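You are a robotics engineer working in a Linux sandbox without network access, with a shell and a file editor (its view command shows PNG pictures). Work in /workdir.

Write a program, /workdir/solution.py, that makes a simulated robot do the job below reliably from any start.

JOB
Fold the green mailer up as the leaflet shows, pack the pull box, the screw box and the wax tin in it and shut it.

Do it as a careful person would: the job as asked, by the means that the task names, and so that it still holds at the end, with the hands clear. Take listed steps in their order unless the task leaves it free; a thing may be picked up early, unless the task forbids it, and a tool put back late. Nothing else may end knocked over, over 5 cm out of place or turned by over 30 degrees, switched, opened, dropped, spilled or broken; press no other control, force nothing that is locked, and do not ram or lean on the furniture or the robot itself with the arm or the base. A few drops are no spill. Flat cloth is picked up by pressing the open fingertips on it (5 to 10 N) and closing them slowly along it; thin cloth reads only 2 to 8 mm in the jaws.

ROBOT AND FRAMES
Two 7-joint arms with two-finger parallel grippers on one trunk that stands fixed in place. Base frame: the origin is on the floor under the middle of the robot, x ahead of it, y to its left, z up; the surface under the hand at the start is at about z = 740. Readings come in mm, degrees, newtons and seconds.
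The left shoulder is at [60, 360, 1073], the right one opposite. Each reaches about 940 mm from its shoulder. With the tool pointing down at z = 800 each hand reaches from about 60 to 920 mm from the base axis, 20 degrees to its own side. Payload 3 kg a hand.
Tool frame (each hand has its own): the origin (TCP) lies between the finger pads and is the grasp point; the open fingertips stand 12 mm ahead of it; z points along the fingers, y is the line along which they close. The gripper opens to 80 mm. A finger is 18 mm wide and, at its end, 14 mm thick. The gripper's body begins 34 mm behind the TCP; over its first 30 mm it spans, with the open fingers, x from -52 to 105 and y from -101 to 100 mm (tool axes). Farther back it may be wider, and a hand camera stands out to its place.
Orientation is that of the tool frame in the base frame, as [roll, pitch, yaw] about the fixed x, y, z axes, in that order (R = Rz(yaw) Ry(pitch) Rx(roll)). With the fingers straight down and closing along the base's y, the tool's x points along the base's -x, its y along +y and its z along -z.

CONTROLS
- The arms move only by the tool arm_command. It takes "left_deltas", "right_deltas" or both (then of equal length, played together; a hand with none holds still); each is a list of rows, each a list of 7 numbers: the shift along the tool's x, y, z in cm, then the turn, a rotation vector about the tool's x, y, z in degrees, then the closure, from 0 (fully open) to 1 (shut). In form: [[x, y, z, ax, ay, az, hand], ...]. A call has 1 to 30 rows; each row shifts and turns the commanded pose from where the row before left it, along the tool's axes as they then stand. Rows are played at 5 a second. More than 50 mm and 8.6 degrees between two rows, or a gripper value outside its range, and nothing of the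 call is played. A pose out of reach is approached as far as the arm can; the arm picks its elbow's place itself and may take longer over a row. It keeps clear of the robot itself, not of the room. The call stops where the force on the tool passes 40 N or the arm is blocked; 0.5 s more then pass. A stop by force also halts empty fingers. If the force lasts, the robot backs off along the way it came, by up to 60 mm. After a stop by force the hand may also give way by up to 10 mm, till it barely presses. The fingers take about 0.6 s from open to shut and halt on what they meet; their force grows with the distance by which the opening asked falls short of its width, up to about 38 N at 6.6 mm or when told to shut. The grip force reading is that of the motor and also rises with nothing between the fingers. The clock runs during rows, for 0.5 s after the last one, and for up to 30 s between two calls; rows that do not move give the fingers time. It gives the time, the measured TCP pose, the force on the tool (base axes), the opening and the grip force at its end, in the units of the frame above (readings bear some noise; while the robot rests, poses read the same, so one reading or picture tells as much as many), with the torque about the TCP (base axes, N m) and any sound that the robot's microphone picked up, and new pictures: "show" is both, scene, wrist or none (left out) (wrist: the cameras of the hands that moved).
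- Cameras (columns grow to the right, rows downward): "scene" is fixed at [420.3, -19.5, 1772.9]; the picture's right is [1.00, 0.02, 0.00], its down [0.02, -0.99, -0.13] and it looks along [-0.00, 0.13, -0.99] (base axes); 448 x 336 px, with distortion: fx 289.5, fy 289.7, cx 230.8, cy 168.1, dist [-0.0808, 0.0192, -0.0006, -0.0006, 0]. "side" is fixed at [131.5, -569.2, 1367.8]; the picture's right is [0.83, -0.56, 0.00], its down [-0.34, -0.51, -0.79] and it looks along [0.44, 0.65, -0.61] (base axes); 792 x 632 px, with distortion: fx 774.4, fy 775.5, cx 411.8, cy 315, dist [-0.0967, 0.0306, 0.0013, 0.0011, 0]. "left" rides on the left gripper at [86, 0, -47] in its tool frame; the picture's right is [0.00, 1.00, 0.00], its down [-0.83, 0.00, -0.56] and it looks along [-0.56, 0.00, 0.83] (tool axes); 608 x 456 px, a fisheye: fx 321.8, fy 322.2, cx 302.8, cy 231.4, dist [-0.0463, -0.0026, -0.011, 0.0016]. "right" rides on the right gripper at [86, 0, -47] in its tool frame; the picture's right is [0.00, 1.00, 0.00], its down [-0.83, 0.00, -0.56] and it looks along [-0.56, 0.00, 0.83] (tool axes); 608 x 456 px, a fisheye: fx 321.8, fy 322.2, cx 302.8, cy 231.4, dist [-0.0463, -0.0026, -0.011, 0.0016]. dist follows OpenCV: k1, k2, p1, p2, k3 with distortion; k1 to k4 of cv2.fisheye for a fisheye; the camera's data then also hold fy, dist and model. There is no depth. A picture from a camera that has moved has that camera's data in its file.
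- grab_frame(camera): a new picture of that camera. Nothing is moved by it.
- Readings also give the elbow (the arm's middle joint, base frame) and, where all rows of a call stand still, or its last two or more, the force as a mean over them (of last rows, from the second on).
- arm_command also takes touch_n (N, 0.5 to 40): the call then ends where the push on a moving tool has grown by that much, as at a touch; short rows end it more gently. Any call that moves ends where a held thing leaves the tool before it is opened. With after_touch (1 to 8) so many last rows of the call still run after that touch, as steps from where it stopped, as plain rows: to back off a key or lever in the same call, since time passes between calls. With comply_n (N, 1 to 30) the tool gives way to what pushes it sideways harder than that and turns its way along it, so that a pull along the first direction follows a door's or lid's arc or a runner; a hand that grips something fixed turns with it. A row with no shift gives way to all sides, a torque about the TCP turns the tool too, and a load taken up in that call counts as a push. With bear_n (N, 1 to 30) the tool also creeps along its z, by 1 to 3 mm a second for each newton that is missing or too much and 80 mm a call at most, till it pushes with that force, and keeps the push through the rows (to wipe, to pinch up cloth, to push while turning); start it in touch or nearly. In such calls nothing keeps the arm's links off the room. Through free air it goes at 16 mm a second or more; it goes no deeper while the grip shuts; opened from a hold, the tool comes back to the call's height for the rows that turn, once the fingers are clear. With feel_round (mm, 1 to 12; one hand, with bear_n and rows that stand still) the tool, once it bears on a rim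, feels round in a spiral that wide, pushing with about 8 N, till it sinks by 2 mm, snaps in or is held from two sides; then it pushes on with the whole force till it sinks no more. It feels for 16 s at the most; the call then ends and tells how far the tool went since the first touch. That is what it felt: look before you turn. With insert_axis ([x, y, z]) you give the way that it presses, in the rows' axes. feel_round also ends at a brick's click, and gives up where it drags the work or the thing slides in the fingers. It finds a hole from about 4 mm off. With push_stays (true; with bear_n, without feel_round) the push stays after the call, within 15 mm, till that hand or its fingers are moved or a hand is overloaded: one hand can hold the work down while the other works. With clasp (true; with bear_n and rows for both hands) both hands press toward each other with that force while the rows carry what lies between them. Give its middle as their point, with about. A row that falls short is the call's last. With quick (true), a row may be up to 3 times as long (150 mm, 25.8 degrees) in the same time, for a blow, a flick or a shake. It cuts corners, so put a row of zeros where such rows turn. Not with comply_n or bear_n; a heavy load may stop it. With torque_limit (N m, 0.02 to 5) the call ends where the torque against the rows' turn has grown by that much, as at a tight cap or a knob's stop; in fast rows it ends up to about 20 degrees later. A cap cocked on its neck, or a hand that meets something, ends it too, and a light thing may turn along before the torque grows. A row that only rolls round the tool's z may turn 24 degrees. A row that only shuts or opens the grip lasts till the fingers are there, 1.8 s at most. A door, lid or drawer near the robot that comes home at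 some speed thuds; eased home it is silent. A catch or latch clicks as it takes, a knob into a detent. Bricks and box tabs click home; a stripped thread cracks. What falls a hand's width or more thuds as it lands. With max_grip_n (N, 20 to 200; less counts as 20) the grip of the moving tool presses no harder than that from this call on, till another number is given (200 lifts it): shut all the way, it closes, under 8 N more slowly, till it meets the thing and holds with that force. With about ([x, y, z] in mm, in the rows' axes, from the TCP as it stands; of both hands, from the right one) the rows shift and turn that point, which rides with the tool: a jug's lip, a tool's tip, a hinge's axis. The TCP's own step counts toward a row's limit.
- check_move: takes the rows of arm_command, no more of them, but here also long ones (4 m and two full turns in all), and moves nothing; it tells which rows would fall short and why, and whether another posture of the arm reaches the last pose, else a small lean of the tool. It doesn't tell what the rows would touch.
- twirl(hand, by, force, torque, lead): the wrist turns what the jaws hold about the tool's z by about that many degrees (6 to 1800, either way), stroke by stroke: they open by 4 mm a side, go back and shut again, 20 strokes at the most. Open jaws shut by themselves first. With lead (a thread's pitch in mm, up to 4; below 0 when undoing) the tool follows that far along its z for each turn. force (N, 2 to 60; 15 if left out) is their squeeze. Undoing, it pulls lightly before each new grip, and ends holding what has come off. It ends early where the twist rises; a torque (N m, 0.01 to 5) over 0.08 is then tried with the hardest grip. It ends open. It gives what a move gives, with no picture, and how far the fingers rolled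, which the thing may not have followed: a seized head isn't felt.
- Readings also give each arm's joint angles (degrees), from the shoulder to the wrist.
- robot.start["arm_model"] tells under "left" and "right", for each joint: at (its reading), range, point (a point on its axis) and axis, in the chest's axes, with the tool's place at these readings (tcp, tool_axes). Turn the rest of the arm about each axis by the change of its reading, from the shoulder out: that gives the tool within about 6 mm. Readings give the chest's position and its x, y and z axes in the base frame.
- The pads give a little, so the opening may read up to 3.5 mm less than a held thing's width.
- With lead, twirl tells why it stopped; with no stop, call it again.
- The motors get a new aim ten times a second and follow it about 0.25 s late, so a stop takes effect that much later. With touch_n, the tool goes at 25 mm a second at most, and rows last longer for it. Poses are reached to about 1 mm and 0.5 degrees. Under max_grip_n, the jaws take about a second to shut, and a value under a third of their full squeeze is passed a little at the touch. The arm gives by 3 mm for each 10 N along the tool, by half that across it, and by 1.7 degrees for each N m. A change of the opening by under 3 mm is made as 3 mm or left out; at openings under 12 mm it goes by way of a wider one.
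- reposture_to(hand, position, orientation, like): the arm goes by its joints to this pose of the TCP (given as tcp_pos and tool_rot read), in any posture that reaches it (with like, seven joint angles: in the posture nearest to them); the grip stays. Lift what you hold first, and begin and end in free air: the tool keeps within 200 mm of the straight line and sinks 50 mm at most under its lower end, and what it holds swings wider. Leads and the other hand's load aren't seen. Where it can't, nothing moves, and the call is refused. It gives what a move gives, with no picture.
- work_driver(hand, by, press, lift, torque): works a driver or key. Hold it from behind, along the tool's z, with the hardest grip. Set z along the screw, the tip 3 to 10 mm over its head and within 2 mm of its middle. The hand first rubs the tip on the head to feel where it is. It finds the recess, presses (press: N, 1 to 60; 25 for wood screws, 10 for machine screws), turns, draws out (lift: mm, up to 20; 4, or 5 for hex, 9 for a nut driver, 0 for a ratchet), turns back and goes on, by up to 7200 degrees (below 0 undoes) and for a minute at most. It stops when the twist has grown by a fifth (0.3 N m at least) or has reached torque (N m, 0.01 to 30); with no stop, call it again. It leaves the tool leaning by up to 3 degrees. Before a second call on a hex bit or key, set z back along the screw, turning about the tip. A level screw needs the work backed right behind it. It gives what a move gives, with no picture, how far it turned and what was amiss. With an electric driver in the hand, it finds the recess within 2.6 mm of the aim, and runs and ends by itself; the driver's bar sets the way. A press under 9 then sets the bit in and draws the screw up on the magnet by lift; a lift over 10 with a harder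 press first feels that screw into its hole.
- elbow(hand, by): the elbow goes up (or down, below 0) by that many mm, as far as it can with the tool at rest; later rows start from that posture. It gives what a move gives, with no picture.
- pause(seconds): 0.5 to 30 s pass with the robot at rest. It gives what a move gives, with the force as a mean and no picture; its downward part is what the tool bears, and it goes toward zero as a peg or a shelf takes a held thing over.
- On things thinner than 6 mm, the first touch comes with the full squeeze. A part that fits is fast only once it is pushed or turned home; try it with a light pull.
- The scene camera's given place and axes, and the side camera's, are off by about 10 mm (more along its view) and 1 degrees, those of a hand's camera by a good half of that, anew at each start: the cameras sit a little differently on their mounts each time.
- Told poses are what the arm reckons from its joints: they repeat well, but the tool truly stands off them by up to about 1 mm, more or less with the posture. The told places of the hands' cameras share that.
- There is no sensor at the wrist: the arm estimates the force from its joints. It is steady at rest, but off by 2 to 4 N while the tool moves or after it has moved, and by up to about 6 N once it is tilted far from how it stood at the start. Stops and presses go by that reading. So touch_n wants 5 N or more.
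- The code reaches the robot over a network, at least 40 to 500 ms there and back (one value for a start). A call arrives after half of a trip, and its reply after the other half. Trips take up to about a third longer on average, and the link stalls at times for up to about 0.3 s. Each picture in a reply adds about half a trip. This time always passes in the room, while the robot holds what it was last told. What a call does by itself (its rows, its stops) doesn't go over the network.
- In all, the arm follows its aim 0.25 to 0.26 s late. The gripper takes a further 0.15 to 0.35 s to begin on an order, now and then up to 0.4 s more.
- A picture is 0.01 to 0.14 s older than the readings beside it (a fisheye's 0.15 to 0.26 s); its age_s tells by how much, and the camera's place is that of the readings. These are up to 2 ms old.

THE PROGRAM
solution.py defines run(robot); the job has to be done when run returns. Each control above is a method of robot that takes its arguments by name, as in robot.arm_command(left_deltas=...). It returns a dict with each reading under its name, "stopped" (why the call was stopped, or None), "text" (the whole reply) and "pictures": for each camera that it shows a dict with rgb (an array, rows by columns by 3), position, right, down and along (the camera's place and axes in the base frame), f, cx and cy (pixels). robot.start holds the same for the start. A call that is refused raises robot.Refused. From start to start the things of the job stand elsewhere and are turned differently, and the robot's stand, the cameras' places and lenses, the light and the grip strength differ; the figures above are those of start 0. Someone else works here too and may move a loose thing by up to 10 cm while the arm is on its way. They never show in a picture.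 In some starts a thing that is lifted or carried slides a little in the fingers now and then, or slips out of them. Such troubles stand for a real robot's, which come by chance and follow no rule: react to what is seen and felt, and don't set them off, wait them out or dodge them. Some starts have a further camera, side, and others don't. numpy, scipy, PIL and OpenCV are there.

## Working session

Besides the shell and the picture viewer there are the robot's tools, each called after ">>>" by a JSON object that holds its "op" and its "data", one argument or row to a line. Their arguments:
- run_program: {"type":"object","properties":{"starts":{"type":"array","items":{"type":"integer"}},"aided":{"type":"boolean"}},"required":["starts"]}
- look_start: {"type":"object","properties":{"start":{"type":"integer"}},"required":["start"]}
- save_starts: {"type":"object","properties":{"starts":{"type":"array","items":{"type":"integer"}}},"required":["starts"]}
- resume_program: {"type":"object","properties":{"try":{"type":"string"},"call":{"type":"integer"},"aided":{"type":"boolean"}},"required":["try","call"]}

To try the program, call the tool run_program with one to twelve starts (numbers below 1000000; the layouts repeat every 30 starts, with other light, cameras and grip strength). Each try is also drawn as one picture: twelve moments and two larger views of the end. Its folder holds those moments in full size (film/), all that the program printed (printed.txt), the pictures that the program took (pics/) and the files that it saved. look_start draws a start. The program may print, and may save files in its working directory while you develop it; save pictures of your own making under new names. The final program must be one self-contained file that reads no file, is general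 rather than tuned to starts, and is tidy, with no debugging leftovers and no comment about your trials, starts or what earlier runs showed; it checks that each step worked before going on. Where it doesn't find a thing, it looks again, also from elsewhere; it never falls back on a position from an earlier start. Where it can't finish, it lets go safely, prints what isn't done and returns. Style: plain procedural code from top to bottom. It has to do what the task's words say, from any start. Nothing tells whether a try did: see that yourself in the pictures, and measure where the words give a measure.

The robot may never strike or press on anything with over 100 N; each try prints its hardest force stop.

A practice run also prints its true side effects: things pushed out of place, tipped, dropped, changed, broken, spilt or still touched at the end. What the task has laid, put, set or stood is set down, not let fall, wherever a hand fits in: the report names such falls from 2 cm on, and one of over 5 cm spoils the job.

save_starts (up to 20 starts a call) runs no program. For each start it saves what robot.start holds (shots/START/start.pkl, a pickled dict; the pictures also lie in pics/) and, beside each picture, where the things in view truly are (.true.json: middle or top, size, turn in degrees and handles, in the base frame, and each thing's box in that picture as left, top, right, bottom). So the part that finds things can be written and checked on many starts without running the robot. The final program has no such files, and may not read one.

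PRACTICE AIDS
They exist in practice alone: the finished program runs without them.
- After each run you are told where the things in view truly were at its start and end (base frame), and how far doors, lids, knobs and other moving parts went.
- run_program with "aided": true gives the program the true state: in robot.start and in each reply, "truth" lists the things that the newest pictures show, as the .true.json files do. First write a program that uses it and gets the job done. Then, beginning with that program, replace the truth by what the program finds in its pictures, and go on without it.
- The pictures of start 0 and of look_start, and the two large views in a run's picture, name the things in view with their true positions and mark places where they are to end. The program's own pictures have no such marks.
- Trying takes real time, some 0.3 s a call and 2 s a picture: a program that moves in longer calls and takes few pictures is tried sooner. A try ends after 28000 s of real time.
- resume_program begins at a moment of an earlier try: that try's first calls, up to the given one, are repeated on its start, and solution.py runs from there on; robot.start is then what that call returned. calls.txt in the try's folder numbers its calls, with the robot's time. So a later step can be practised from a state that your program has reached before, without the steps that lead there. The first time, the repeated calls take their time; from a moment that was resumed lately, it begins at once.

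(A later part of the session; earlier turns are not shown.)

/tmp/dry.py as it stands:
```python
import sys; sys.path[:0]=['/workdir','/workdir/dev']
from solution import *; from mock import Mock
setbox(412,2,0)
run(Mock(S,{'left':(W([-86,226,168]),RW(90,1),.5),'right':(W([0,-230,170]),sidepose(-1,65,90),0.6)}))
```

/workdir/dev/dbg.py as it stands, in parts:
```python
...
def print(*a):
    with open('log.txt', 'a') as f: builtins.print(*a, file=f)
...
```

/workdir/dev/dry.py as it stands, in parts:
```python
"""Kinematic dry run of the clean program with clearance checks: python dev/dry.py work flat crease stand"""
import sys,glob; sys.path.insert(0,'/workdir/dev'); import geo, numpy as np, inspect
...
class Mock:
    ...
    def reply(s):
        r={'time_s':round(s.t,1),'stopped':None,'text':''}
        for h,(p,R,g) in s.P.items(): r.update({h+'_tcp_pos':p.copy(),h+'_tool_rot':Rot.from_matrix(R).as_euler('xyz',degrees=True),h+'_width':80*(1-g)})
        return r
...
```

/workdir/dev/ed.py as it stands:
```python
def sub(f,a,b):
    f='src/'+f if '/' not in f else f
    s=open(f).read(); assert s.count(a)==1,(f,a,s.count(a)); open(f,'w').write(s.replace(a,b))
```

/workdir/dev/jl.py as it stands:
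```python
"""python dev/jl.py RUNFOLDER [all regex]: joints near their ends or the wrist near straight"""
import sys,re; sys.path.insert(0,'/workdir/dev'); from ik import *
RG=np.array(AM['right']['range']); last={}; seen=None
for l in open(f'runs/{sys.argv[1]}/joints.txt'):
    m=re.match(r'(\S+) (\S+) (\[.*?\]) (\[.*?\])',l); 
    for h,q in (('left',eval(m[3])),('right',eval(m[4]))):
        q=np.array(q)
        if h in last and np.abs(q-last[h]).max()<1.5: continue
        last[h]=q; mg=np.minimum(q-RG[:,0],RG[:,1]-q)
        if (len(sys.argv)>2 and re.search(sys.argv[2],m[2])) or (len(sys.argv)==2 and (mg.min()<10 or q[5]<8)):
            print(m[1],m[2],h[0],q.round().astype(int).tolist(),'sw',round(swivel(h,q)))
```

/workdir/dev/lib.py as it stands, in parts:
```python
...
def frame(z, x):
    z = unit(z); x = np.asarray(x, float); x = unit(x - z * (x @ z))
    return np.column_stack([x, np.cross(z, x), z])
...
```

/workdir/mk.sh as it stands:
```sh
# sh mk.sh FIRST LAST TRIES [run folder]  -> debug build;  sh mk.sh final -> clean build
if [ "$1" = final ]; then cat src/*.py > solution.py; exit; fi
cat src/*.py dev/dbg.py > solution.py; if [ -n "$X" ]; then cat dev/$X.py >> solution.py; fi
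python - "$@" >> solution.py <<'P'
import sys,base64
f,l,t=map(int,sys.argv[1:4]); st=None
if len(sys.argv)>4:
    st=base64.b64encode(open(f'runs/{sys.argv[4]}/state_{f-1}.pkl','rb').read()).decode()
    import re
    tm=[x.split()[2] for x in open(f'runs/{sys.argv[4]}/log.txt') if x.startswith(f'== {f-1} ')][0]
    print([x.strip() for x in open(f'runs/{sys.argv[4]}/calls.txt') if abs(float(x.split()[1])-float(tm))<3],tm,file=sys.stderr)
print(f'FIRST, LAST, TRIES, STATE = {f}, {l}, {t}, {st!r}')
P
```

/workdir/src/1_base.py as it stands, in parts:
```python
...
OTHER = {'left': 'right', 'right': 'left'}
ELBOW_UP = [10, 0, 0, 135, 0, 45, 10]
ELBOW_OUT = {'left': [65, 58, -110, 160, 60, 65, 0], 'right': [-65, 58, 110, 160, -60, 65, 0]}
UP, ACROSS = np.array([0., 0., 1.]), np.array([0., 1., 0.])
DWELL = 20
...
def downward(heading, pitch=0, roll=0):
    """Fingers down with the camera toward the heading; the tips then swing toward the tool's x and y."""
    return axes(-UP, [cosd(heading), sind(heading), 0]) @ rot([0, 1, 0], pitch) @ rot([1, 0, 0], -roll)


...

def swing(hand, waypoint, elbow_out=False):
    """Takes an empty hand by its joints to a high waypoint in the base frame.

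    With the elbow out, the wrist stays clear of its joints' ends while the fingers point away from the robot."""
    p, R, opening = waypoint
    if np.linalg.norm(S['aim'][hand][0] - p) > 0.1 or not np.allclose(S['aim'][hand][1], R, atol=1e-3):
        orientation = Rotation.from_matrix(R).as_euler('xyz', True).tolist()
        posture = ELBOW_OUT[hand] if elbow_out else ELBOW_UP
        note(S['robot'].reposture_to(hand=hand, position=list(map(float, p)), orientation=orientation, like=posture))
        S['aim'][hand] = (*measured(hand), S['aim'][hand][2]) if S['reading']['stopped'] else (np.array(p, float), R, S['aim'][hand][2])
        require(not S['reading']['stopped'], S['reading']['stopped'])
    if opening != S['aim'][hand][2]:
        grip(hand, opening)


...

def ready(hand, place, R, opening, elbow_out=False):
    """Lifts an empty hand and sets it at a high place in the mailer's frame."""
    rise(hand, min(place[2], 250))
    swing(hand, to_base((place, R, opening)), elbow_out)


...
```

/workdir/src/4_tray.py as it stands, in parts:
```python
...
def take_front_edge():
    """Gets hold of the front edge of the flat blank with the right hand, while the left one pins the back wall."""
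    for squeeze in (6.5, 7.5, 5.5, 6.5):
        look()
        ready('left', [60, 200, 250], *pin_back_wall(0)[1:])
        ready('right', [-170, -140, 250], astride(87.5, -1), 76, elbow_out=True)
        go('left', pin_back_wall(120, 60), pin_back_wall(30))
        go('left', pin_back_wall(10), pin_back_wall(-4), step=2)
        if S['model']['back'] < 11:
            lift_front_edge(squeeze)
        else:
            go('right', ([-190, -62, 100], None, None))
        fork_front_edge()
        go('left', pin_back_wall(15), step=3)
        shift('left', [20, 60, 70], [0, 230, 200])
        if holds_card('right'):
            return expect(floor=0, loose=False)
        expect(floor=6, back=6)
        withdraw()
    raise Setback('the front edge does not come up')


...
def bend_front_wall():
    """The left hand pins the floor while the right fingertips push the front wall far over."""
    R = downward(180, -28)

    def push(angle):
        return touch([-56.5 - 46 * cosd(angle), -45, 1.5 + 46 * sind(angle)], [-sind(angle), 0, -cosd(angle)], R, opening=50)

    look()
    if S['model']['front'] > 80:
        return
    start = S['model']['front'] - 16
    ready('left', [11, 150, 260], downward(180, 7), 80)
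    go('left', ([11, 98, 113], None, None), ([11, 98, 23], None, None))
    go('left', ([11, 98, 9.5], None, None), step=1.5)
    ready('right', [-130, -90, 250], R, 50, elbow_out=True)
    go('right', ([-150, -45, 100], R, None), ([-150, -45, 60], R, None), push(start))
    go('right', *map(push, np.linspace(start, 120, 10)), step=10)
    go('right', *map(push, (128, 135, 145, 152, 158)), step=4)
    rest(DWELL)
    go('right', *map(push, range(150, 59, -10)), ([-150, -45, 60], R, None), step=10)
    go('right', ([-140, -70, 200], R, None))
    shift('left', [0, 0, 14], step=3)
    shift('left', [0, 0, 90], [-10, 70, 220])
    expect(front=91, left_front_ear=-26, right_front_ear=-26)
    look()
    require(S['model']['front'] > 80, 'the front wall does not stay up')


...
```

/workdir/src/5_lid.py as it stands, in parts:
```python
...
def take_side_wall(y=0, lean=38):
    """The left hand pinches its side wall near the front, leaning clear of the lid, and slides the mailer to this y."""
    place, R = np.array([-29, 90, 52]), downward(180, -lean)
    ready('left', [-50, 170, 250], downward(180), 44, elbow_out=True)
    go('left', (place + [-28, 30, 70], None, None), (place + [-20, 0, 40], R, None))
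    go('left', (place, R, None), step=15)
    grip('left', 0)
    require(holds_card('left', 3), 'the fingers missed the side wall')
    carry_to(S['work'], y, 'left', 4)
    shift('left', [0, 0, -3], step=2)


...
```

>>> {"op": "run_program", "data": {
  "starts": [47,59],
  "aided": true
}}

```text
start 47: the program ran to its end; ended at 1104 s after 482 calls; force stops 0; side effects: none; picture: runs/070_start47/film.png
truly, at the start (base frame, mm): green mailer middle [420.0, 69.0, 741.0], turned -115.0 degrees; pull box middle [446.0, 342.0, 753.0], turned 125.0 degrees; green mailer inside top [424.0, 67.0, 743.0], turned -115.0 degrees; screw box middle [388.0, -276.0, 748.0], turned -113.0 degrees; wax tin middle [549.0, -277.0, 749.0], turned -59.0 degrees; green mailer left back ear middle [545.0, 137.0, 741.0], turned to 0.0 degrees (shut 90.0, open 0.0); green mailer left wall top middle [486.0, 210.0, 741.0], turned to 0.0 degrees (shut 90.0, open 0.0); green mailer left inner wall middle [500.0, 239.0, 741.0], turned to 0.0 degrees (shut 90.0, open 0.0); green mailer left outer wall middle [472.0, 180.0, 741.0], turned to -0.0 degrees (shut 90.0, open 0.0); green mailer left lid wing middle [619.0, 90.0, 741.0], turned to 0.0 degrees (shut 90.0, open 0.0); green mailer left front ear middle [392.0, 209.0, 741.0], turned to -0.0 degrees (shut 90.0, open 0.0); green mailer back wall middle [498.0, 32.0, 741.0], turned to -0.0 degrees (shut 90.0, open 0.0); green mailer lid middle [575.0, -3.0, 741.0], turned to -0.0 degrees (shut 90.0, open 0.0); green mailer front wall middle [342.0, 105.0, 741.0], turned to 0.0 degrees (shut 90.0, open 0.0); green mailer tuck flap middle [648.0, -37.0, 741.0], turned to -0.0 degrees (shut 90.0, open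 0.0); green mailer right lid wing middle [531.0, -97.0, 741.0], turned to 0.0 degrees (shut 90.0, open 0.0)
truly, at the end (base frame, mm): green mailer middle [429.0, -1.0, 741.0], turned -89.0 degrees; pull box middle [459.0, -1.0, 756.0], turned 90.0 degrees; green mailer inside top [433.0, -1.0, 743.0], turned -89.0 degrees; screw box middle [416.0, 27.0, 751.0], turned -90.0 degrees; wax tin middle [407.0, -32.0, 752.0], turned -88.0 degrees; green mailer right wall top middle [430.0, -91.0, 800.0], turned to 92.7 degrees (shut 90.0, open 0.0); green mailer left wall top middle [428.0, 89.0, 800.0], turned to 90.9 degrees (shut 90.0, open 0.0); green mailer right outer wall middle [430.0, -94.0, 771.0], turned to 89.5 degrees (shut 90.0, open 0.0); green mailer left outer wall middle [428.0, 93.0, 771.0], turned to 89.5 degrees (shut 90.0, open 0.0); green mailer right lid wing middle [430.0, -83.0, 776.0], turned to 89.0 degrees (shut 90.0, open 0.0); green mailer right inner wall middle [430.0, -87.0, 771.0], turned to 86.6 degrees (shut 90.0, open 0.0); green mailer right front ear middle [398.0, -91.0, 770.0], turned to 89.5 degrees (shut 90.0, open 0.0); green mailer right back ear middle [461.0, -91.0, 769.0], turned to 89.5 degrees (shut 90.0, open 0.0); green mailer left lid wing middle [429.0, 82.0, 777.0], turned to 89.0 degrees (shut 90.0, open 0.0); green mailer left inner wall middle [428.0, 86.0, 771.0], turned to 88.4 degrees (shut 90.0, open 0.0); green mailer left back ear middle [459.0, 90.0, 769.0], turned to 89.5 degrees (shut 90.0, open 0.0)
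truly, parts that move: green mailer left back ear turns from 90 (shut) to 0 (open) degrees: 0 at the start, -0.1 to 137.3 on the way, 89.5 at the end; green mailer left wall top turns from 90 (shut) to 0 (open) degrees: 0 at the start, 0 to 98.1 on the way, 90.9 at the end; green mailer left inner wall turns from 90 (shut) to 0 (open) degrees: 0 at the start, 0 to 103.1 on the way, 88.4 at the end; green mailer left outer wall turns from 90 (shut) to 0 (open) degrees: -0 at the start, -0.5 to 90.5 on the way, 89.5 at the end; green mailer left lid wing turns from 90 (shut) to 0 (open) degrees: 0 at the start, 0 to 146.5 on the way, 89 at the end; green mailer left front ear turns from 90 (shut) to 0 (open) degrees: -0 at the start, -48.8 to 144.6 on the way, 89.5 at the end; green mailer back wall turns from 90 (shut) to 0 (open) degrees: -0 at the start, -0 to 137.9 on the way, 91.1 at the end; green mailer lid turns from 90 (shut) to 0 (open) degrees: -0 at the start, -107.9 to 91.3 on the way, 91.3 at the end
ok

start 59: the program ran to its end; ended at 1284 s after 545 calls; force stops 0; side effects: none; picture: runs/070_start59/film.png
truly, at the start (base frame, mm): green mailer middle [427.0, -127.0, 741.0], turned -77.0 degrees; pull box middle [527.0, 225.0, 753.0], turned 112.0 degrees; green mailer inside top [431.0, -126.0, 743.0], turned -77.0 degrees; screw box middle [464.0, -397.0, 748.0], turned -86.0 degrees; wax tin middle [531.0, -396.0, 749.0], turned -80.0 degrees; green mailer left back ear middle [485.0, 4.0, 741.0], turned to 0.0 degrees (shut 90.0, open 0.0); green mailer right inner wall middle [468.0, -311.0, 741.0], turned to 0.0 degrees (shut 90.0, open 0.0); green mailer left wall top middle [393.0, 25.0, 741.0], turned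 to 0.0 degrees (shut 90.0, open 0.0); green mailer left inner wall middle [386.0, 57.0, 741.0], turned to 0.0 degrees (shut 90.0, open 0.0); green mailer left lid wing middle [572.0, 11.0, 741.0], turned to 0.0 degrees (shut 90.0, open 0.0); green mailer left outer wall middle [400.0, -7.0, 741.0], turned to -0.0 degrees (shut 90.0, open 0.0); green mailer right wall top middle [461.0, -279.0, 741.0], turned to 0.0 degrees (shut 90.0, open 0.0); green mailer right outer wall middle [454.0, -247.0, 741.0], turned to -0.0 degrees (shut 90.0, open 0.0); green mailer right front ear middle [369.0, -257.0, 741.0], turned to -0.0 degrees (shut 90.0, open 0.0); green mailer back wall middle [511.0, -108.0, 741.0], turned to -0.0 degrees (shut 90.0, open 0.0); green mailer lid middle [593.0, -90.0, 741.0], turned to -0.0 degrees (shut 90.0, open 0.0)
truly, at the end (base frame, mm): green mailer middle [448.0, -2.0, 741.0], turned -89.0 degrees; pull box middle [478.0, 0.0, 756.0], turned 90.0 degrees; green mailer inside top [452.0, -2.0, 743.0], turned -89.0 degrees; screw box middle [435.0, 26.0, 751.0], turned -90.0 degrees; wax tin middle [430.0, -33.0, 752.0], turned -130.0 degrees; green mailer right wall top middle [449.0, -92.0, 800.0], turned to 93.2 degrees (shut 90.0, open 0.0); green mailer left wall top middle [447.0, 89.0, 801.0], turned to 90.4 degrees (shut 90.0, open 0.0); green mailer right outer wall middle [449.0, -95.0, 771.0], turned to 89.5 degrees (shut 90.0, open 0.0); green mailer left outer wall middle [447.0, 92.0, 771.0], turned to 89.5 degrees (shut 90.0, open 0.0); green mailer right lid wing middle [449.0, -84.0, 776.0], turned to 89.0 degrees (shut 90.0, open 0.0); green mailer right inner wall middle [449.0, -88.0, 771.0], turned to 86.1 degrees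 (shut 90.0, open 0.0); green mailer right front ear middle [417.0, -92.0, 770.0], turned to 89.5 degrees (shut 90.0, open 0.0); green mailer right back ear middle [480.0, -91.0, 769.0], turned to 89.5 degrees (shut 90.0, open 0.0); green mailer left lid wing middle [448.0, 81.0, 777.0], turned to 89.0 degrees (shut 90.0, open 0.0); green mailer left inner wall middle [447.0, 85.0, 771.0], turned to 88.9 degrees (shut 90.0, open 0.0); green mailer left back ear middle [478.0, 89.0, 769.0], turned to 89.5 degrees (shut 90.0, open 0.0)
truly, parts that move: green mailer left back ear turns from 90 (shut) to 0 (open) degrees: 0 at the start, 0 to 136.2 on the way, 89.5 at the end; green mailer right inner wall turns from 90 (shut) to 0 (open) degrees: 0 at the start, -0.8 to 108.2 on the way, 86.1 at the end; green mailer left wall top turns from 90 (shut) to 0 (open) degrees: 0 at the start, 0 to 98.1 on the way, 90.4 at the end; green mailer left inner wall turns from 90 (shut) to 0 (open) degrees: 0 at the start, 0 to 109.6 on the way, 88.9 at the end; green mailer left lid wing turns from 90 (shut) to 0 (open) degrees: 0 at the start, 0 to 147.9 on the way, 89 at the end; green mailer left outer wall turns from 90 (shut) to 0 (open) degrees: -0 at the start, -0 to 90.5 on the way, 89.5 at the end; green mailer right wall top turns from 90 (shut) to 0 (open) degrees: 0 at the start, -0.9 to 98.1 on the way, 93.2 at the end; green mailer right outer wall turns from 90 (shut) to 0 (open) degrees: -0 at the start, -2.3 to 90.4 on the way, 89.5 at the end
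Could not pack the wax tin: the fingers missed the wax tin
Could not pack the wax tin: stopped in row 9 (right hand): the held thing left the tool; the commanded pose is now the measured one
ok
```

```bash
cd /workdir; python dev/jl.py 070_start47 | cut -c1-90; echo; python dev/jl.py 070_start47 'edge|back_wall|bend_front|side_wall' | awk 'NR%3==0' | cut -c1-90 | head -40
```

```text
86.5 approach:694 r [83, -3, -72, 166, -11, 15, -45] sw 3
91.2 pick:712 r [49, 21, -20, 157, 66, 8, -104] sw -8
171.5 take_front_edge:844 r [-77, 67, 127, 167, -52, 76, 3] sw 57
312.1 bend_front_wall:906 r [26, -37, 31, 170, -9, 26, 62] sw -19
316.1 bend_front_wall:907 r [-66, -42, 125, 156, -26, -16, 96] sw -36
318.7 bend_front_wall:908 r [-76, -36, 124, 152, -31, -12, 88] sw -31
321.2 bend_front_wall:909 r [-83, -40, 128, 148, -31, -14, 88] sw -33
345.6 bend_front_wall:911 r [-50, -34, 116, 163, -22, -9, 94] sw -32
347.2 bend_front_wall:912 r [16, -28, 43, 170, -17, 16, 73] sw -19
351.9 look:466 r [27, -35, 33, 168, -10, 27, 66] sw -20
452.3 raise_side:988 l [99, -20, -63, 153, 105, -19, -81] sw 18
609.9 raise_side:988 r [47, -13, -13, 164, 62, -4, -33] sw 3
638.2 leave_front_wall:941 l [62, -43, -33, 166, -27, 55, -37] sw 25
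882.1 pick:712 l [-11, 19, 0, 155, 1, 6, -13] sw 0
947.0 pick:712 r [-10, 21, -4, 153, 16, 6, -29] sw -2

175.1 take_front_edge:845 l [14, 52, 25, 89, 3, 78, 34] sw 20
184.3 lift_front_edge:803 r [-28, 52, 61, 145, -89, 44, 18] sw 46
197.2 lift_front_edge:809 r [-46, 45, 83, 144, -66, 52, -2] sw 45
215.8 fork_front_edge:821 r [-42, 19, 91, 155, -103, 49, 47] sw 19
223.5 take_front_edge:853 l [-6, 18, 23, 112, 4, 93, 16] sw 7
232.9 bend_back_wall:870 l [55, 42, -30, 117, 97, 53, 41] sw -20
243.7 bend_back_wall:878 r [-36, 55, 77, 116, -43, 74, -28] sw 53
246.4 bend_back_wall:878 r [-26, 64, 70, 97, -34, 88, -36] sw 57
248.8 bend_back_wall:878 r [-22, 69, 67, 87, -35, 92, -38] sw 59
282.1 bend_back_wall:884 r [-16, 33, 60, 150, -113, 48, 50] sw 29
306.4 bend_front_wall:904 l [24, 26, 9, 138, 0, 23, 32] sw 4
318.7 bend_front_wall:908 r [-76, -36, 124, 152, -31, -12, 88] sw -31
347.2 bend_front_wall:912 r [16, -28, 43, 170, -17, 16, 73] sw -19
482.2 push_back_wall:1002 r [64, 18, -33, 119, 13, 47, -67] sw -10
811.2 take_side_wall:1102 l [137, 61, -62, 148, 114, 14, -22] sw -56
1018.1 take_side_wall:1101 l [133, 77, -111, 150, 66, 89, -19] sw -78
1048.4 leave_side_wall:1114 l [112, 46, -99, 150, 58, 57, -31] sw -46
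```

```bash
cd /workdir; cat > /tmp/t3.py <<'E'
import sys,glob; sys.path.insert(0,'dev'); from ik import *
exec(''.join(open(f).read() for f in sorted(glob.glob('src/*.py'))))
np.set_printoptions(precision=0,suppress=True)
o=np.array([430,0,740.]); R=downward(180,-28)
def seq(h,L,sws=(30,50,70)):
  for sw in sws:
    print('swivel',sw); q=np.array([-65,58,110,160,-60,65,0.])
    for p,R in L:
      q,e=ik(h,o+p,R,q,sw); print(' ',np.array(p),q,round(e,1))
seq('right',[([-130,-90,250],R),([-110,-60,220],R),([-150,-45,100],R),([-150,-45,60],R),([-110,-45,21],R),([-20,-45,35],R)])
seq('left',[([-50,170,250],downward(180)),([-57,120,122],downward(180)),([-29,90,52],downward(180,-38)),([-51,145,82],downward(180,-25)),([-44,230,107],downward(180)),([31,290,182],downward(180))],(50,))
E
python /tmp/t3.py; python dev/jl.py 070_start47 'raise_side|roll_side|latch|fold_wing|tuck|swing_lid|fold_flap' | awk 'NR%2==0' | cut -c1-90 | head -70
```

```text
swivel 30
  [-130  -90  250] [-84.  43. 137. 164. -68.  56. 103.] 0.0
  [-110  -60  220] [-70.  35. 123. 159. -75.  53. 109.] 0.0
  [-150  -45  100] [-30.  30.  84. 157. -96.  50. 134.] 0.0
  [-150  -45   60] [ -16.   32.   68.  154. -103.   50.  141.] 0.0
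  [-110  -45   21] [  -8.   36.   54.  148. -111.   48.  142.] 0.0
  [-20 -45  35] [ -14.   38.   52.  140. -109.   43.  129.] 0.0
swivel 50
  [-130  -90  250] [-67.  57. 124. 163. -78.  74. 108.] 0.0
  [-110  -60  220] [-57.  53. 112. 158. -85.  71. 112.] 0.0
  [-150  -45  100] [ -33.   50.   86.  158. -103.   68.  131.] 0.0
  [-150  -45   60] [ -26.   51.   76.  156. -109.   67.  136.] 0.0
  [-110  -45   21] [ -22.   54.   66.  150. -116.   64.  135.] 0.0
  [-20 -45  35] [ -28.   55.   65.  142. -115.   60.  122.] 0.0
swivel 70
  [-130  -90  250] [-56.  74. 117. 163. -86.  92. 110.] 0.0
  [-110  -60  220] [-49.  71. 108. 158. -93.  89. 112.] 0.0
  [-150  -45  100] [ -35.   70.   86.  159. -110.   86.  127.] 0.0
  [-150  -45   60] [ -32.   70.   78.  157. -116.   84.  130.] 0.0
  [-110  -45   21] [ -31.   72.   70.  152. -123.   80.  127.] 0.0
  [-20 -45  35] [ -37.   73.   72.  143. -122.   75.  115.] 0.0
swivel 50
  [-50 170 250] [-84.  52. 116. 153. -50.  68.  69.] 0.0
  [-57 120 122] [-59.  50.  86. 151. -71.  54.  85.] 0.0
  [-29  90  52] [ -37.   52.   69.  152. -127.   67.  129.] 0.0
  [-51 145  82] [ -58.   50.   80.  159. -113.   56.  113.] 0.0
  [-44 230 107] [-80.  50.  87. 158. -75.  52.  71.] 0.0
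  [ 31 290 182] [-91.  50.  98. 149. -61.  60.  53.] 0.0
456.2 raise_side:988 l [55, -19, -49, 160, 54, 40, 53] sw 14
459.1 raise_side:989 r [58, 18, -18, 137, 25, 43, -71] sw -5
463.1 raise_side:990 r [65, 19, -17, 148, 23, 14, -64] sw -6
469.5 roll_side:1042 l [73, 10, -46, 151, 82, 34, -46] sw -8
475.5 roll_side:1044 l [75, 22, -39, 143, 98, 39, -50] sw -14
490.2 latch_side:1017 l [71, 26, -27, 141, 38, 19, 10] sw -12
497.5 latch_side:1020 l [68, 26, -25, 142, 37, 18, 10] sw -11
507.1 roll_side:1053 l [69, -17, -50, 161, -24, 32, 41] sw 13
609.9 raise_side:988 r [47, -13, -13, 164, 62, -4, -33] sw 3
616.0 raise_side:989 l [63, 19, -23, 136, 28, 44, -73] sw -7
620.0 raise_side:990 l [70, 20, -21, 148, 27, 15, -67] sw -7
624.0 raise_side:992 r [88, 11, -58, 150, 80, 34, -41] sw -9
630.6 roll_side:1043 r [83, 23, -49, 144, 98, 44, -50] sw -17
641.0 roll_side:1050 r [97, 39, -51, 137, 69, 34, -11] sw -30
649.9 latch_side:1020 r [96, 39, -50, 138, 65, 32, -8] sw -30
659.9 roll_side:1053 r [140, 28, -108, 158, 45, 40, -8] sw -27
689.5 fold_wing:1088 r [-38, 26, 52, 137, 76, 45, -57] sw 21
719.0 fold_wing:1091 r [-55, 3, 52, 153, 75, 67, -62] sw 2
754.9 fold_wing:1088 l [-38, 27, 52, 136, 76, 45, -58] sw 21
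784.4 fold_wing:1091 l [-56, 3, 53, 153, 75, 66, -63] sw 2
820.4 fold_flap:1137 r [72, 9, -35, 128, 7, 45, -58] sw -5
850.0 fold_flap:1142 r [62, 28, -32, 112, 20, 46, -72] sw -14
1031.7 tuck_lid_in:1291 r [-42, 9, 65, 119, -3, 71, -66] sw 9
1037.2 tuck_lid_in:1293 l [134, 70, -58, 144, 122, 19, -24] sw -63
1042.4 swing_lid:1282 r [-24, 17, 63, 134, -23, 41, -34] sw 15
1051.8 tuck_lid_in:1298 l [114, 47, -102, 149, 56, 60, -30] sw -47
1059.8 tuck_lid_in:1299 l [15, 54, 18, 81, 7, 86, 29] sw 15
1065.5 tuck_lid_in:1301 r [1, 18, 39, 144, -82, 25, 24] sw 11
1092.7 tuck_lid_in:1305 l [-1, 35, 12, 101, 2, 89, 11] sw 7
1096.4 tuck_lid_in:1307 r [-6, -26, 36, 159, 18, 34, -75] sw -16
```

```bash
cd /workdir; for r in runs/064* runs/069_start46 runs/070* runs/062*; do echo $r; grep -E "bend_front_wall" $r/log.txt | sed -n '5,8p' | sed 's/bend_front_wall:...//; s/ back=..//; s/ w[0-9.]* / /g' | tr '\n' '|' | cut -c1-400; echo; done 2>/dev/null | head -40
```

```text
runs/064_start11
  291  l(11.9,97.7,16.0) F22 r(-108.0,-44.7,22.8) F2 (454,-4,741,0,t0) front=42|  294  l(13.4,97.0,15.9) F20 r(-45.6,-44.7,55.3) F3 (456,-4,741,0,t0) front=116|  296  l(13.8,97.1,15.7) F18 r(-23.0,-44.4,37.4) F15 (458,-4,741,0,t0) front=147 LFE=-26 RFE=-26|  317  l(13.9,97.1,15.7) F18 r(-21.2,-43.9,34.8) F7 (458,-4,741,0,t0) front=151 LFE=-44 RFE=-44|

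runs/064_start12
  322  l(11.5,98.3,15.5) F19 r(-107.8,-44.3,23.4) F5 (453,-2,741,0,t0) front=42|  325  l(13.0,97.3,15.4) F17 r(-45.3,-44.5,55.8) F9 (456,-2,741,1,t0) front=115|  328  l(13.2,97.4,15.4) F16 r(-22.9,-44.0,37.7) F19 (457,-2,741,1,t0) front=147 LFE=-26 RFE=-26|  348  l(13.4,97.4,15.4) F17 r(-20.8,-44.0,35.1) F10 (457,-2,741,1,t0) front=150 LFE=-43 RFE=-43|

runs/064_start13
  342  l(12.0,97.4,16.0) F21 r(-108.4,-45.0,22.5) F2 (453,-3,741,0,t0) front=42|  344  l(13.0,97.1,15.7) F19 r(-46.0,-44.4,56.0) F3 (455,-3,741,0,t0) front=116|  347  l(13.3,97.1,15.7) F19 r(-23.2,-44.2,37.4) F16 (456,-3,741,1,t0) front=147 LFE=-27 RFE=-27|  368  l(13.5,96.8,15.9) F18 r(-21.3,-44.2,34.9) F6 (456,-3,741,1,t0) front=151 LFE=-45 RFE=-45|

runs/064_start14
  322  l(12.2,97.9,15.7) F17 r(-107.7,-45.1,22.0) F4 (494,0,741,0,t0) front=41|  325  l(13.4,97.4,15.6) F15 r(-44.9,-44.2,56.3) F5 (497,-1,741,1,t0) front=115|  327  l(13.4,97.4,15.6) F15 r(-22.0,-43.5,37.6) F20 (497,-1,741,1,t0) front=147 LFE=-26 RFE=-26|  348  l(13.5,97.4,15.6) F15 r(-20.1,-43.6,34.7) F11 (497,-1,741,1,t0) front=151 LFE=-45 RFE=-45|

runs/064_start25
  311  l(11.6,97.2,15.8) F21 r(-108.4,-44.6,23.2) F2 (454,-1,741,0,t0) front=41|  314  l(12.5,97.1,15.7) F19 r(-45.3,-44.8,55.8) F5 (456,-2,741,0,t0) front=117|  316  l(12.7,97.1,15.7) F17 r(-23.4,-44.4,37.5) F15 (456,-2,741,1,t0) front=147 LFE=-27 RFE=-27|  337  l(12.9,97.0,15.7) F17 r(-21.4,-44.3,35.2) F6 (456,-2,741,1,t0) front=151 LFE=-44 RFE=-44|

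runs/064_start5
  387  l(11.4,97.7,15.9) F19 r(-107.7,-44.6,22.8) F1 (499,-1,741,0,t0) front=42|  390  l(12.5,97.3,15.6) F17 r(-44.6,-44.1,55.5) F3 (502,-2,741,1,t0) front=117|  392  l(13.0,97.6,15.7) F16 r(-21.9,-43.8,38.1) F17 (503,-2,741,1,t0) front=147 LFE=-26 RFE=-26|  413  l(13.4,97.6,15.8) F16 r(-20.2,-43.8,35.5) F10 (504,-2,741,1,t0) front=150 LFE=-42 RFE=-42|

runs/069_start46
  342  l(12.8,97.9,15.8) F20 r(-109.2,-44.4,21.5) F2 (453,-2,741,0,t0) front=40|  346  l(13.4,97.4,15.6) F17 r(-45.6,-44.6,55.8) F4 (455,-3,741,1,t0) front=116|  348  l(13.4,97.8,16.1) F3 r(-27.1,-43.7,45.0) F4 (459,-2,741,1,t0) front=136 LFE=-3 RFE=-3|Could not raise the front wall: stopped in row 9 (left hand): the force on the tool passed its limit at 40 N (the readings are from after the stop)

runs/070_start47
  316  l(11.8,98.1,15.7) F20 r(-108.2,-44.9,23.9) F5 (437,-1,741,0,t0) front=43|  319  l(12.9,97.4,15.9) F18 r(-45.2,-44.9,56.0) F8 (439,-2,741,1,t0) front=116|  321  l(13.0,97.4,15.9) F17 r(-23.3,-44.8,37.3) F17 (440,-2,741,1,t0) front=148 LFE=-28 RFE=-28|  342  l(13.2,97.4,15.9) F17 r(-21.4,-44.8,34.3) F9 (440,-2,741,1,t0) front=152 LFE=-49 RFE=-49|

runs/070_start59
  342  l(11.6,97.2,16.2) F20 r(-108.1,-45.4,23.0) F0 (454,1,741,1,t0) front=42|  344  l(12.8,96.6,15.8) F16 r(-45.5,-45.1,55.7) F3 (456,0,741,1,t0) front=117|  347  l(13.0,96.6,15.8) F16 r(-23.5,-44.7,37.6) F15 (457,0,741,2,t0) front=148 LFE=-28 RFE=-28|  368  l(13.3,96.8,15.9) F16 r(-21.5,-44.5,34.7) F8 (457,0,741,2,t0) front=151 LFE=-47 RFE=-47|

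runs/062_start14

runs/062_start21
  293  l(12.0,87.7,15.6) F21 r(-107.9,-41.8,23.1) F2 (455,-2,741,0,t0) front=41|  295  l(13.0,87.0,15.8) F19 r(-45.8,-42.2,55.4) F4 (457,-2,741,1,t0) front=116|  298  l(13.3,87.0,15.8) F18 r(-23.0,-41.8,37.5) F16 (458,-2,741,1,t0) front=147 LFE=-27 RFE=-27|  319  l(13.5,87.1,15.8) F18 r(-21.3,-41.4,34.9) F7 (458,-2,741,1,t0) front=151 LFE=-45 RFE=-45|

runs/062_start22
  335  l(11.8,87.6,16.0) F18 r(-108.3,-41.9,23.1) F2 (454,-3,741,0,t0) front=42|  337  l(12.8,87.2,16.0) F16 r(-45.9,-42.2,56.1) F4 (455,-3,741,1,t0) front=116|  340  l(13.0,87.2,16.0) F16 r(-23.3,-41.9,37.3) F15 (456,-3,741,1,t0) front=148 LFE=-28 RFE=-28|  361  l(13.3,87.2,16.0) F15 r(-21.3,-41.8,34.4) F8 (456,-3,741,1,t0) front=151 LFE=-47 RFE=-47|

runs/062_start23
  303  l(12.0,86.8,15.3) F18 r(-108.0,-42.2,23.4) F3 (447,0,741,0,t0) front=42|  305  l(12.9,86.3,15.5) F16 r(-45.2,-41.6,56.0) F3 (449,0,741,1,t0) front=116|  308  l(13.2,86.4,15.5) F15 r(-22.9,-41.5,37.4) F15 (449,0,741,1,t0) front=148 LFE=-28 RFE=-28|  329  l(13.4,86.5,15.5) F15 r(-21.2,-41.4,34.8) F8 (450,0,741,1,t0) front=151 LFE=-45 RFE=-45|

runs/062_start25
  557  l(11.8,87.6,16.0) F18 r(-108.1,-41.7,23.4) F4 (453,-2,741,0,t0) front=42|  560  l(12.7,87.3,15.7) F16 r(-45.3,-42.0,55.4) F6 (455,-2,741,0,t0) front=117|  562  l(13.1,87.3,15.7) F15 r(-23.3,-41.8,37.3) F16 (456,-2,741,1,t0) front=147 LFE=-27 RFE=-27|  583  l(13.1,87.2,15.8) F15 r(-21.3,-41.7,34.8) F8 (456,-2,741,1,t0) front=151 LFE=-44 RFE=-44|
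```

```bash
cd /workdir; cat > /tmp/e1.py <<'E'
import sys; sys.path.insert(0,'dev')
from ed import sub
sub('1_base.py', "ELBOW_UP = [10, 0, 0, 135, 0, 45, 10]\nELBOW_OUT = {'left': [65, 58, -110, 160, 60, 65, 0], 'right': [-65, 58, 110, 160, -60, 65, 0]}\n", "ELBOW_UP = (10, 0, 0, 135, 0, 45, 10)\nELBOW_OUT = (-65, 58, 110, 160, -60, 65, 0)  # keeps the wrist off its joints' ends while the fingers point ahead\n")
sub('1_base.py', '''def swing(hand, waypoint, elbow_out=False):
    """Takes an empty hand by its joints to a high waypoint in the base frame.

    With the elbow out, the wrist stays clear of its joints' ends while the fingers point away from the robot."""''', '''def swing(hand, waypoint, posture=ELBOW_UP):
    """Takes an empty hand by its joints to a high waypoint in the base frame."""''')
sub('1_base.py', '''        posture = ELBOW_OUT[hand] if elbow_out else ELBOW_UP
''', '')
sub('1_base.py', "like=posture", "like=list(posture)")
sub('1_base.py', "opening, elbow_out=False):", "opening, posture=ELBOW_UP):")
sub('1_base.py', "opening)), elbow_out)", "opening)), posture)")
sub('4_tray.py', "76, elbow_out=True)", "76, ELBOW_OUT)")
sub('4_tray.py', "R, 50, elbow_out=True)", "R, 50)")
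sub('5_lid.py', "44, elbow_out=True)", "44)")
s=open('dev/dry.py').read()
s=s.replace("h+'_width':80*(1-g)})","h+'_width':80*(1-g),h+'_force':[0,0,0]})")
open('dev/dry.py','w').write(s)
E
python /tmp/e1.py; timeout 550 python dev/dry.py 440 405 375 700 9 14 2>&1 | grep -E "easel|==|Error" | cut -c1-200
```

```text
== raise the back wall 133
== raise the front wall 189
== fold the left side 368
== fold the right side 539
== fold the right wing 599
== fold the left wing 659
== fold the flap 720
== pack the pull box 750
== slide it to the back 772
== pack the screw box 806
== pack the wax tin 841
tuck_lid_in 1289 r.body/easel=3@7
tuck_lid_in 1290 r.body/easel=13@1
== shut the lid 928
```

```bash
cd /workdir; sh mk.sh 9 14 3 070_start47
```

```text
['327 799.1 s reposture_to', '328 800.7 s arm_command', '329 801.8 s pause', '330 801.9 s grab_frame', '331 802.0 s grab_frame'] 801.8
```

>>> {"op": "resume_program", "data": {
  "try": "070_start47",
  "call": 331,
  "aided": true
}}

```text
start 47: the program ran to its end; ended at 1100 s after 156 calls; force stops 0; side effects: none; picture: runs/071_start47/film.png
truly, at the start (base frame, mm): green mailer middle [420.0, 69.0, 741.0], turned -115.0 degrees; pull box middle [446.0, 342.0, 753.0], turned 125.0 degrees; green mailer inside top [424.0, 67.0, 743.0], turned -115.0 degrees; screw box middle [388.0, -276.0, 748.0], turned -113.0 degrees; wax tin middle [549.0, -277.0, 749.0], turned -59.0 degrees; green mailer left back ear middle [545.0, 137.0, 741.0], turned to 0.0 degrees (shut 90.0, open 0.0); green mailer left wall top middle [486.0, 210.0, 741.0], turned to 0.0 degrees (shut 90.0, open 0.0); green mailer left inner wall middle [500.0, 239.0, 741.0], turned to 0.0 degrees (shut 90.0, open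 0.0); green mailer left outer wall middle [472.0, 180.0, 741.0], turned to -0.0 degrees (shut 90.0, open 0.0); green mailer left lid wing middle [619.0, 90.0, 741.0], turned to 0.0 degrees (shut 90.0, open 0.0); green mailer left front ear middle [392.0, 209.0, 741.0], turned to -0.0 degrees (shut 90.0, open 0.0); green mailer back wall middle [498.0, 32.0, 741.0], turned to -0.0 degrees (shut 90.0, open 0.0); green mailer lid middle [575.0, -3.0, 741.0], turned to -0.0 degrees (shut 90.0, open 0.0); green mailer front wall middle [342.0, 105.0, 741.0], turned to 0.0 degrees (shut 90.0, open 0.0); green mailer tuck flap middle [648.0, -37.0, 741.0], turned to -0.0 degrees (shut 90.0, open 0.0); green mailer right lid wing middle [531.0, -97.0, 741.0], turned to 0.0 degrees (shut 90.0, open 0.0)
truly, at the end (base frame, mm): green mailer middle [429.0, 0.0, 741.0], turned -89.0 degrees; pull box middle [459.0, 2.0, 756.0], turned 91.0 degrees; green mailer inside top [433.0, 0.0, 743.0], turned -89.0 degrees; screw box middle [416.0, 27.0, 751.0], turned -89.0 degrees; wax tin middle [408.0, -32.0, 752.0], turned -88.0 degrees; green mailer left wall top middle [427.0, 90.0, 800.0], turned to 91.2 degrees (shut 90.0, open 0.0); green mailer right wall top middle [430.0, -90.0, 800.0], turned to 92.7 degrees (shut 90.0, open 0.0); green mailer left outer wall middle [427.0, 93.0, 771.0], turned to 89.5 degrees (shut 90.0, open 0.0); green mailer right outer wall middle [430.0, -94.0, 771.0], turned to 89.5 degrees (shut 90.0, open 0.0); green mailer left lid wing middle [428.0, 82.0, 777.0], turned to 89.0 degrees (shut 90.0, open 0.0); green mailer right lid wing middle [431.0, -82.0, 776.0], turned to 89.0 degrees (shut 90.0, open 0.0); green mailer left back ear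 middle [458.0, 91.0, 769.0], turned to 89.5 degrees (shut 90.0, open 0.0); green mailer right front ear middle [398.0, -91.0, 770.0], turned to 89.5 degrees (shut 90.0, open 0.0); green mailer left inner wall middle [427.0, 86.0, 771.0], turned to 88.1 degrees (shut 90.0, open 0.0); green mailer right inner wall middle [430.0, -86.0, 771.0], turned to 86.6 degrees (shut 90.0, open 0.0); green mailer left front ear middle [395.0, 90.0, 770.0], turned to 89.5 degrees (shut 90.0, open 0.0)
truly, parts that move: green mailer left back ear turns from 90 (shut) to 0 (open) degrees: 0 at the start, -0.1 to 137.3 on the way, 89.5 at the end; green mailer left wall top turns from 90 (shut) to 0 (open) degrees: 0 at the start, 0 to 98.1 on the way, 91.2 at the end; green mailer left inner wall turns from 90 (shut) to 0 (open) degrees: 0 at the start, 0 to 103.1 on the way, 88.1 at the end; green mailer left outer wall turns from 90 (shut) to 0 (open) degrees: -0 at the start, -0.5 to 90.5 on the way, 89.5 at the end; green mailer left lid wing turns from 90 (shut) to 0 (open) degrees: 0 at the start, 0 to 146.5 on the way, 89 at the end; green mailer left front ear turns from 90 (shut) to 0 (open) degrees: -0 at the start, -48.8 to 144.6 on the way, 89.5 at the end; green mailer back wall turns from 90 (shut) to 0 (open) degrees: -0 at the start, -0 to 137.9 on the way, 91 at the end; green mailer lid turns from 90 (shut) to 0 (open) degrees: -0 at the start, -108.1 to 91.4 on the way, 91.4 at the end
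ok
```

```bash
cd /workdir; ls; cat mk.sh; wc -l src/*.py; ls runs 2>/dev/null | tail -5
```

```text
dev
mk.sh
pics
runs
shots
solution.py
src
start0
view
# sh mk.sh FIRST LAST TRIES [run folder]  -> debug build;  sh mk.sh final -> clean build
if [ "$1" = final ]; then cat src/*.py > solution.py; exit; fi
cat src/*.py dev/dbg.py > solution.py; if [ -n "$X" ]; then cat dev/$X.py >> solution.py; fi
python - "$@" >> solution.py <<'P'
import sys,base64
f,l,t=map(int,sys.argv[1:4]); st=None
if len(sys.argv)>4:
    st=base64.b64encode(open(f'runs/{sys.argv[4]}/state_{f-1}.pkl','rb').read()).decode()
    import re
    tm=[x.split()[2] for x in open(f'runs/{sys.argv[4]}/log.txt') if x.startswith(f'== {f-1} ')][0]
    print([x.strip() for x in open(f'runs/{sys.argv[4]}/calls.txt') if abs(float(x.split()[1])-float(tm))<3],tm,file=sys.stderr)
print(f'FIRST, LAST, TRIES, STATE = {f}, {l}, {t}, {st!r}')
P
  246 src/1_base.py
  295 src/2_vision.py
  239 src/3_prepare.py
  288 src/4_tray.py
  250 src/5_lid.py
   43 src/9_run.py
 1361 total
069_start48
069_start59
070_start47
070_start59
071_start47
```

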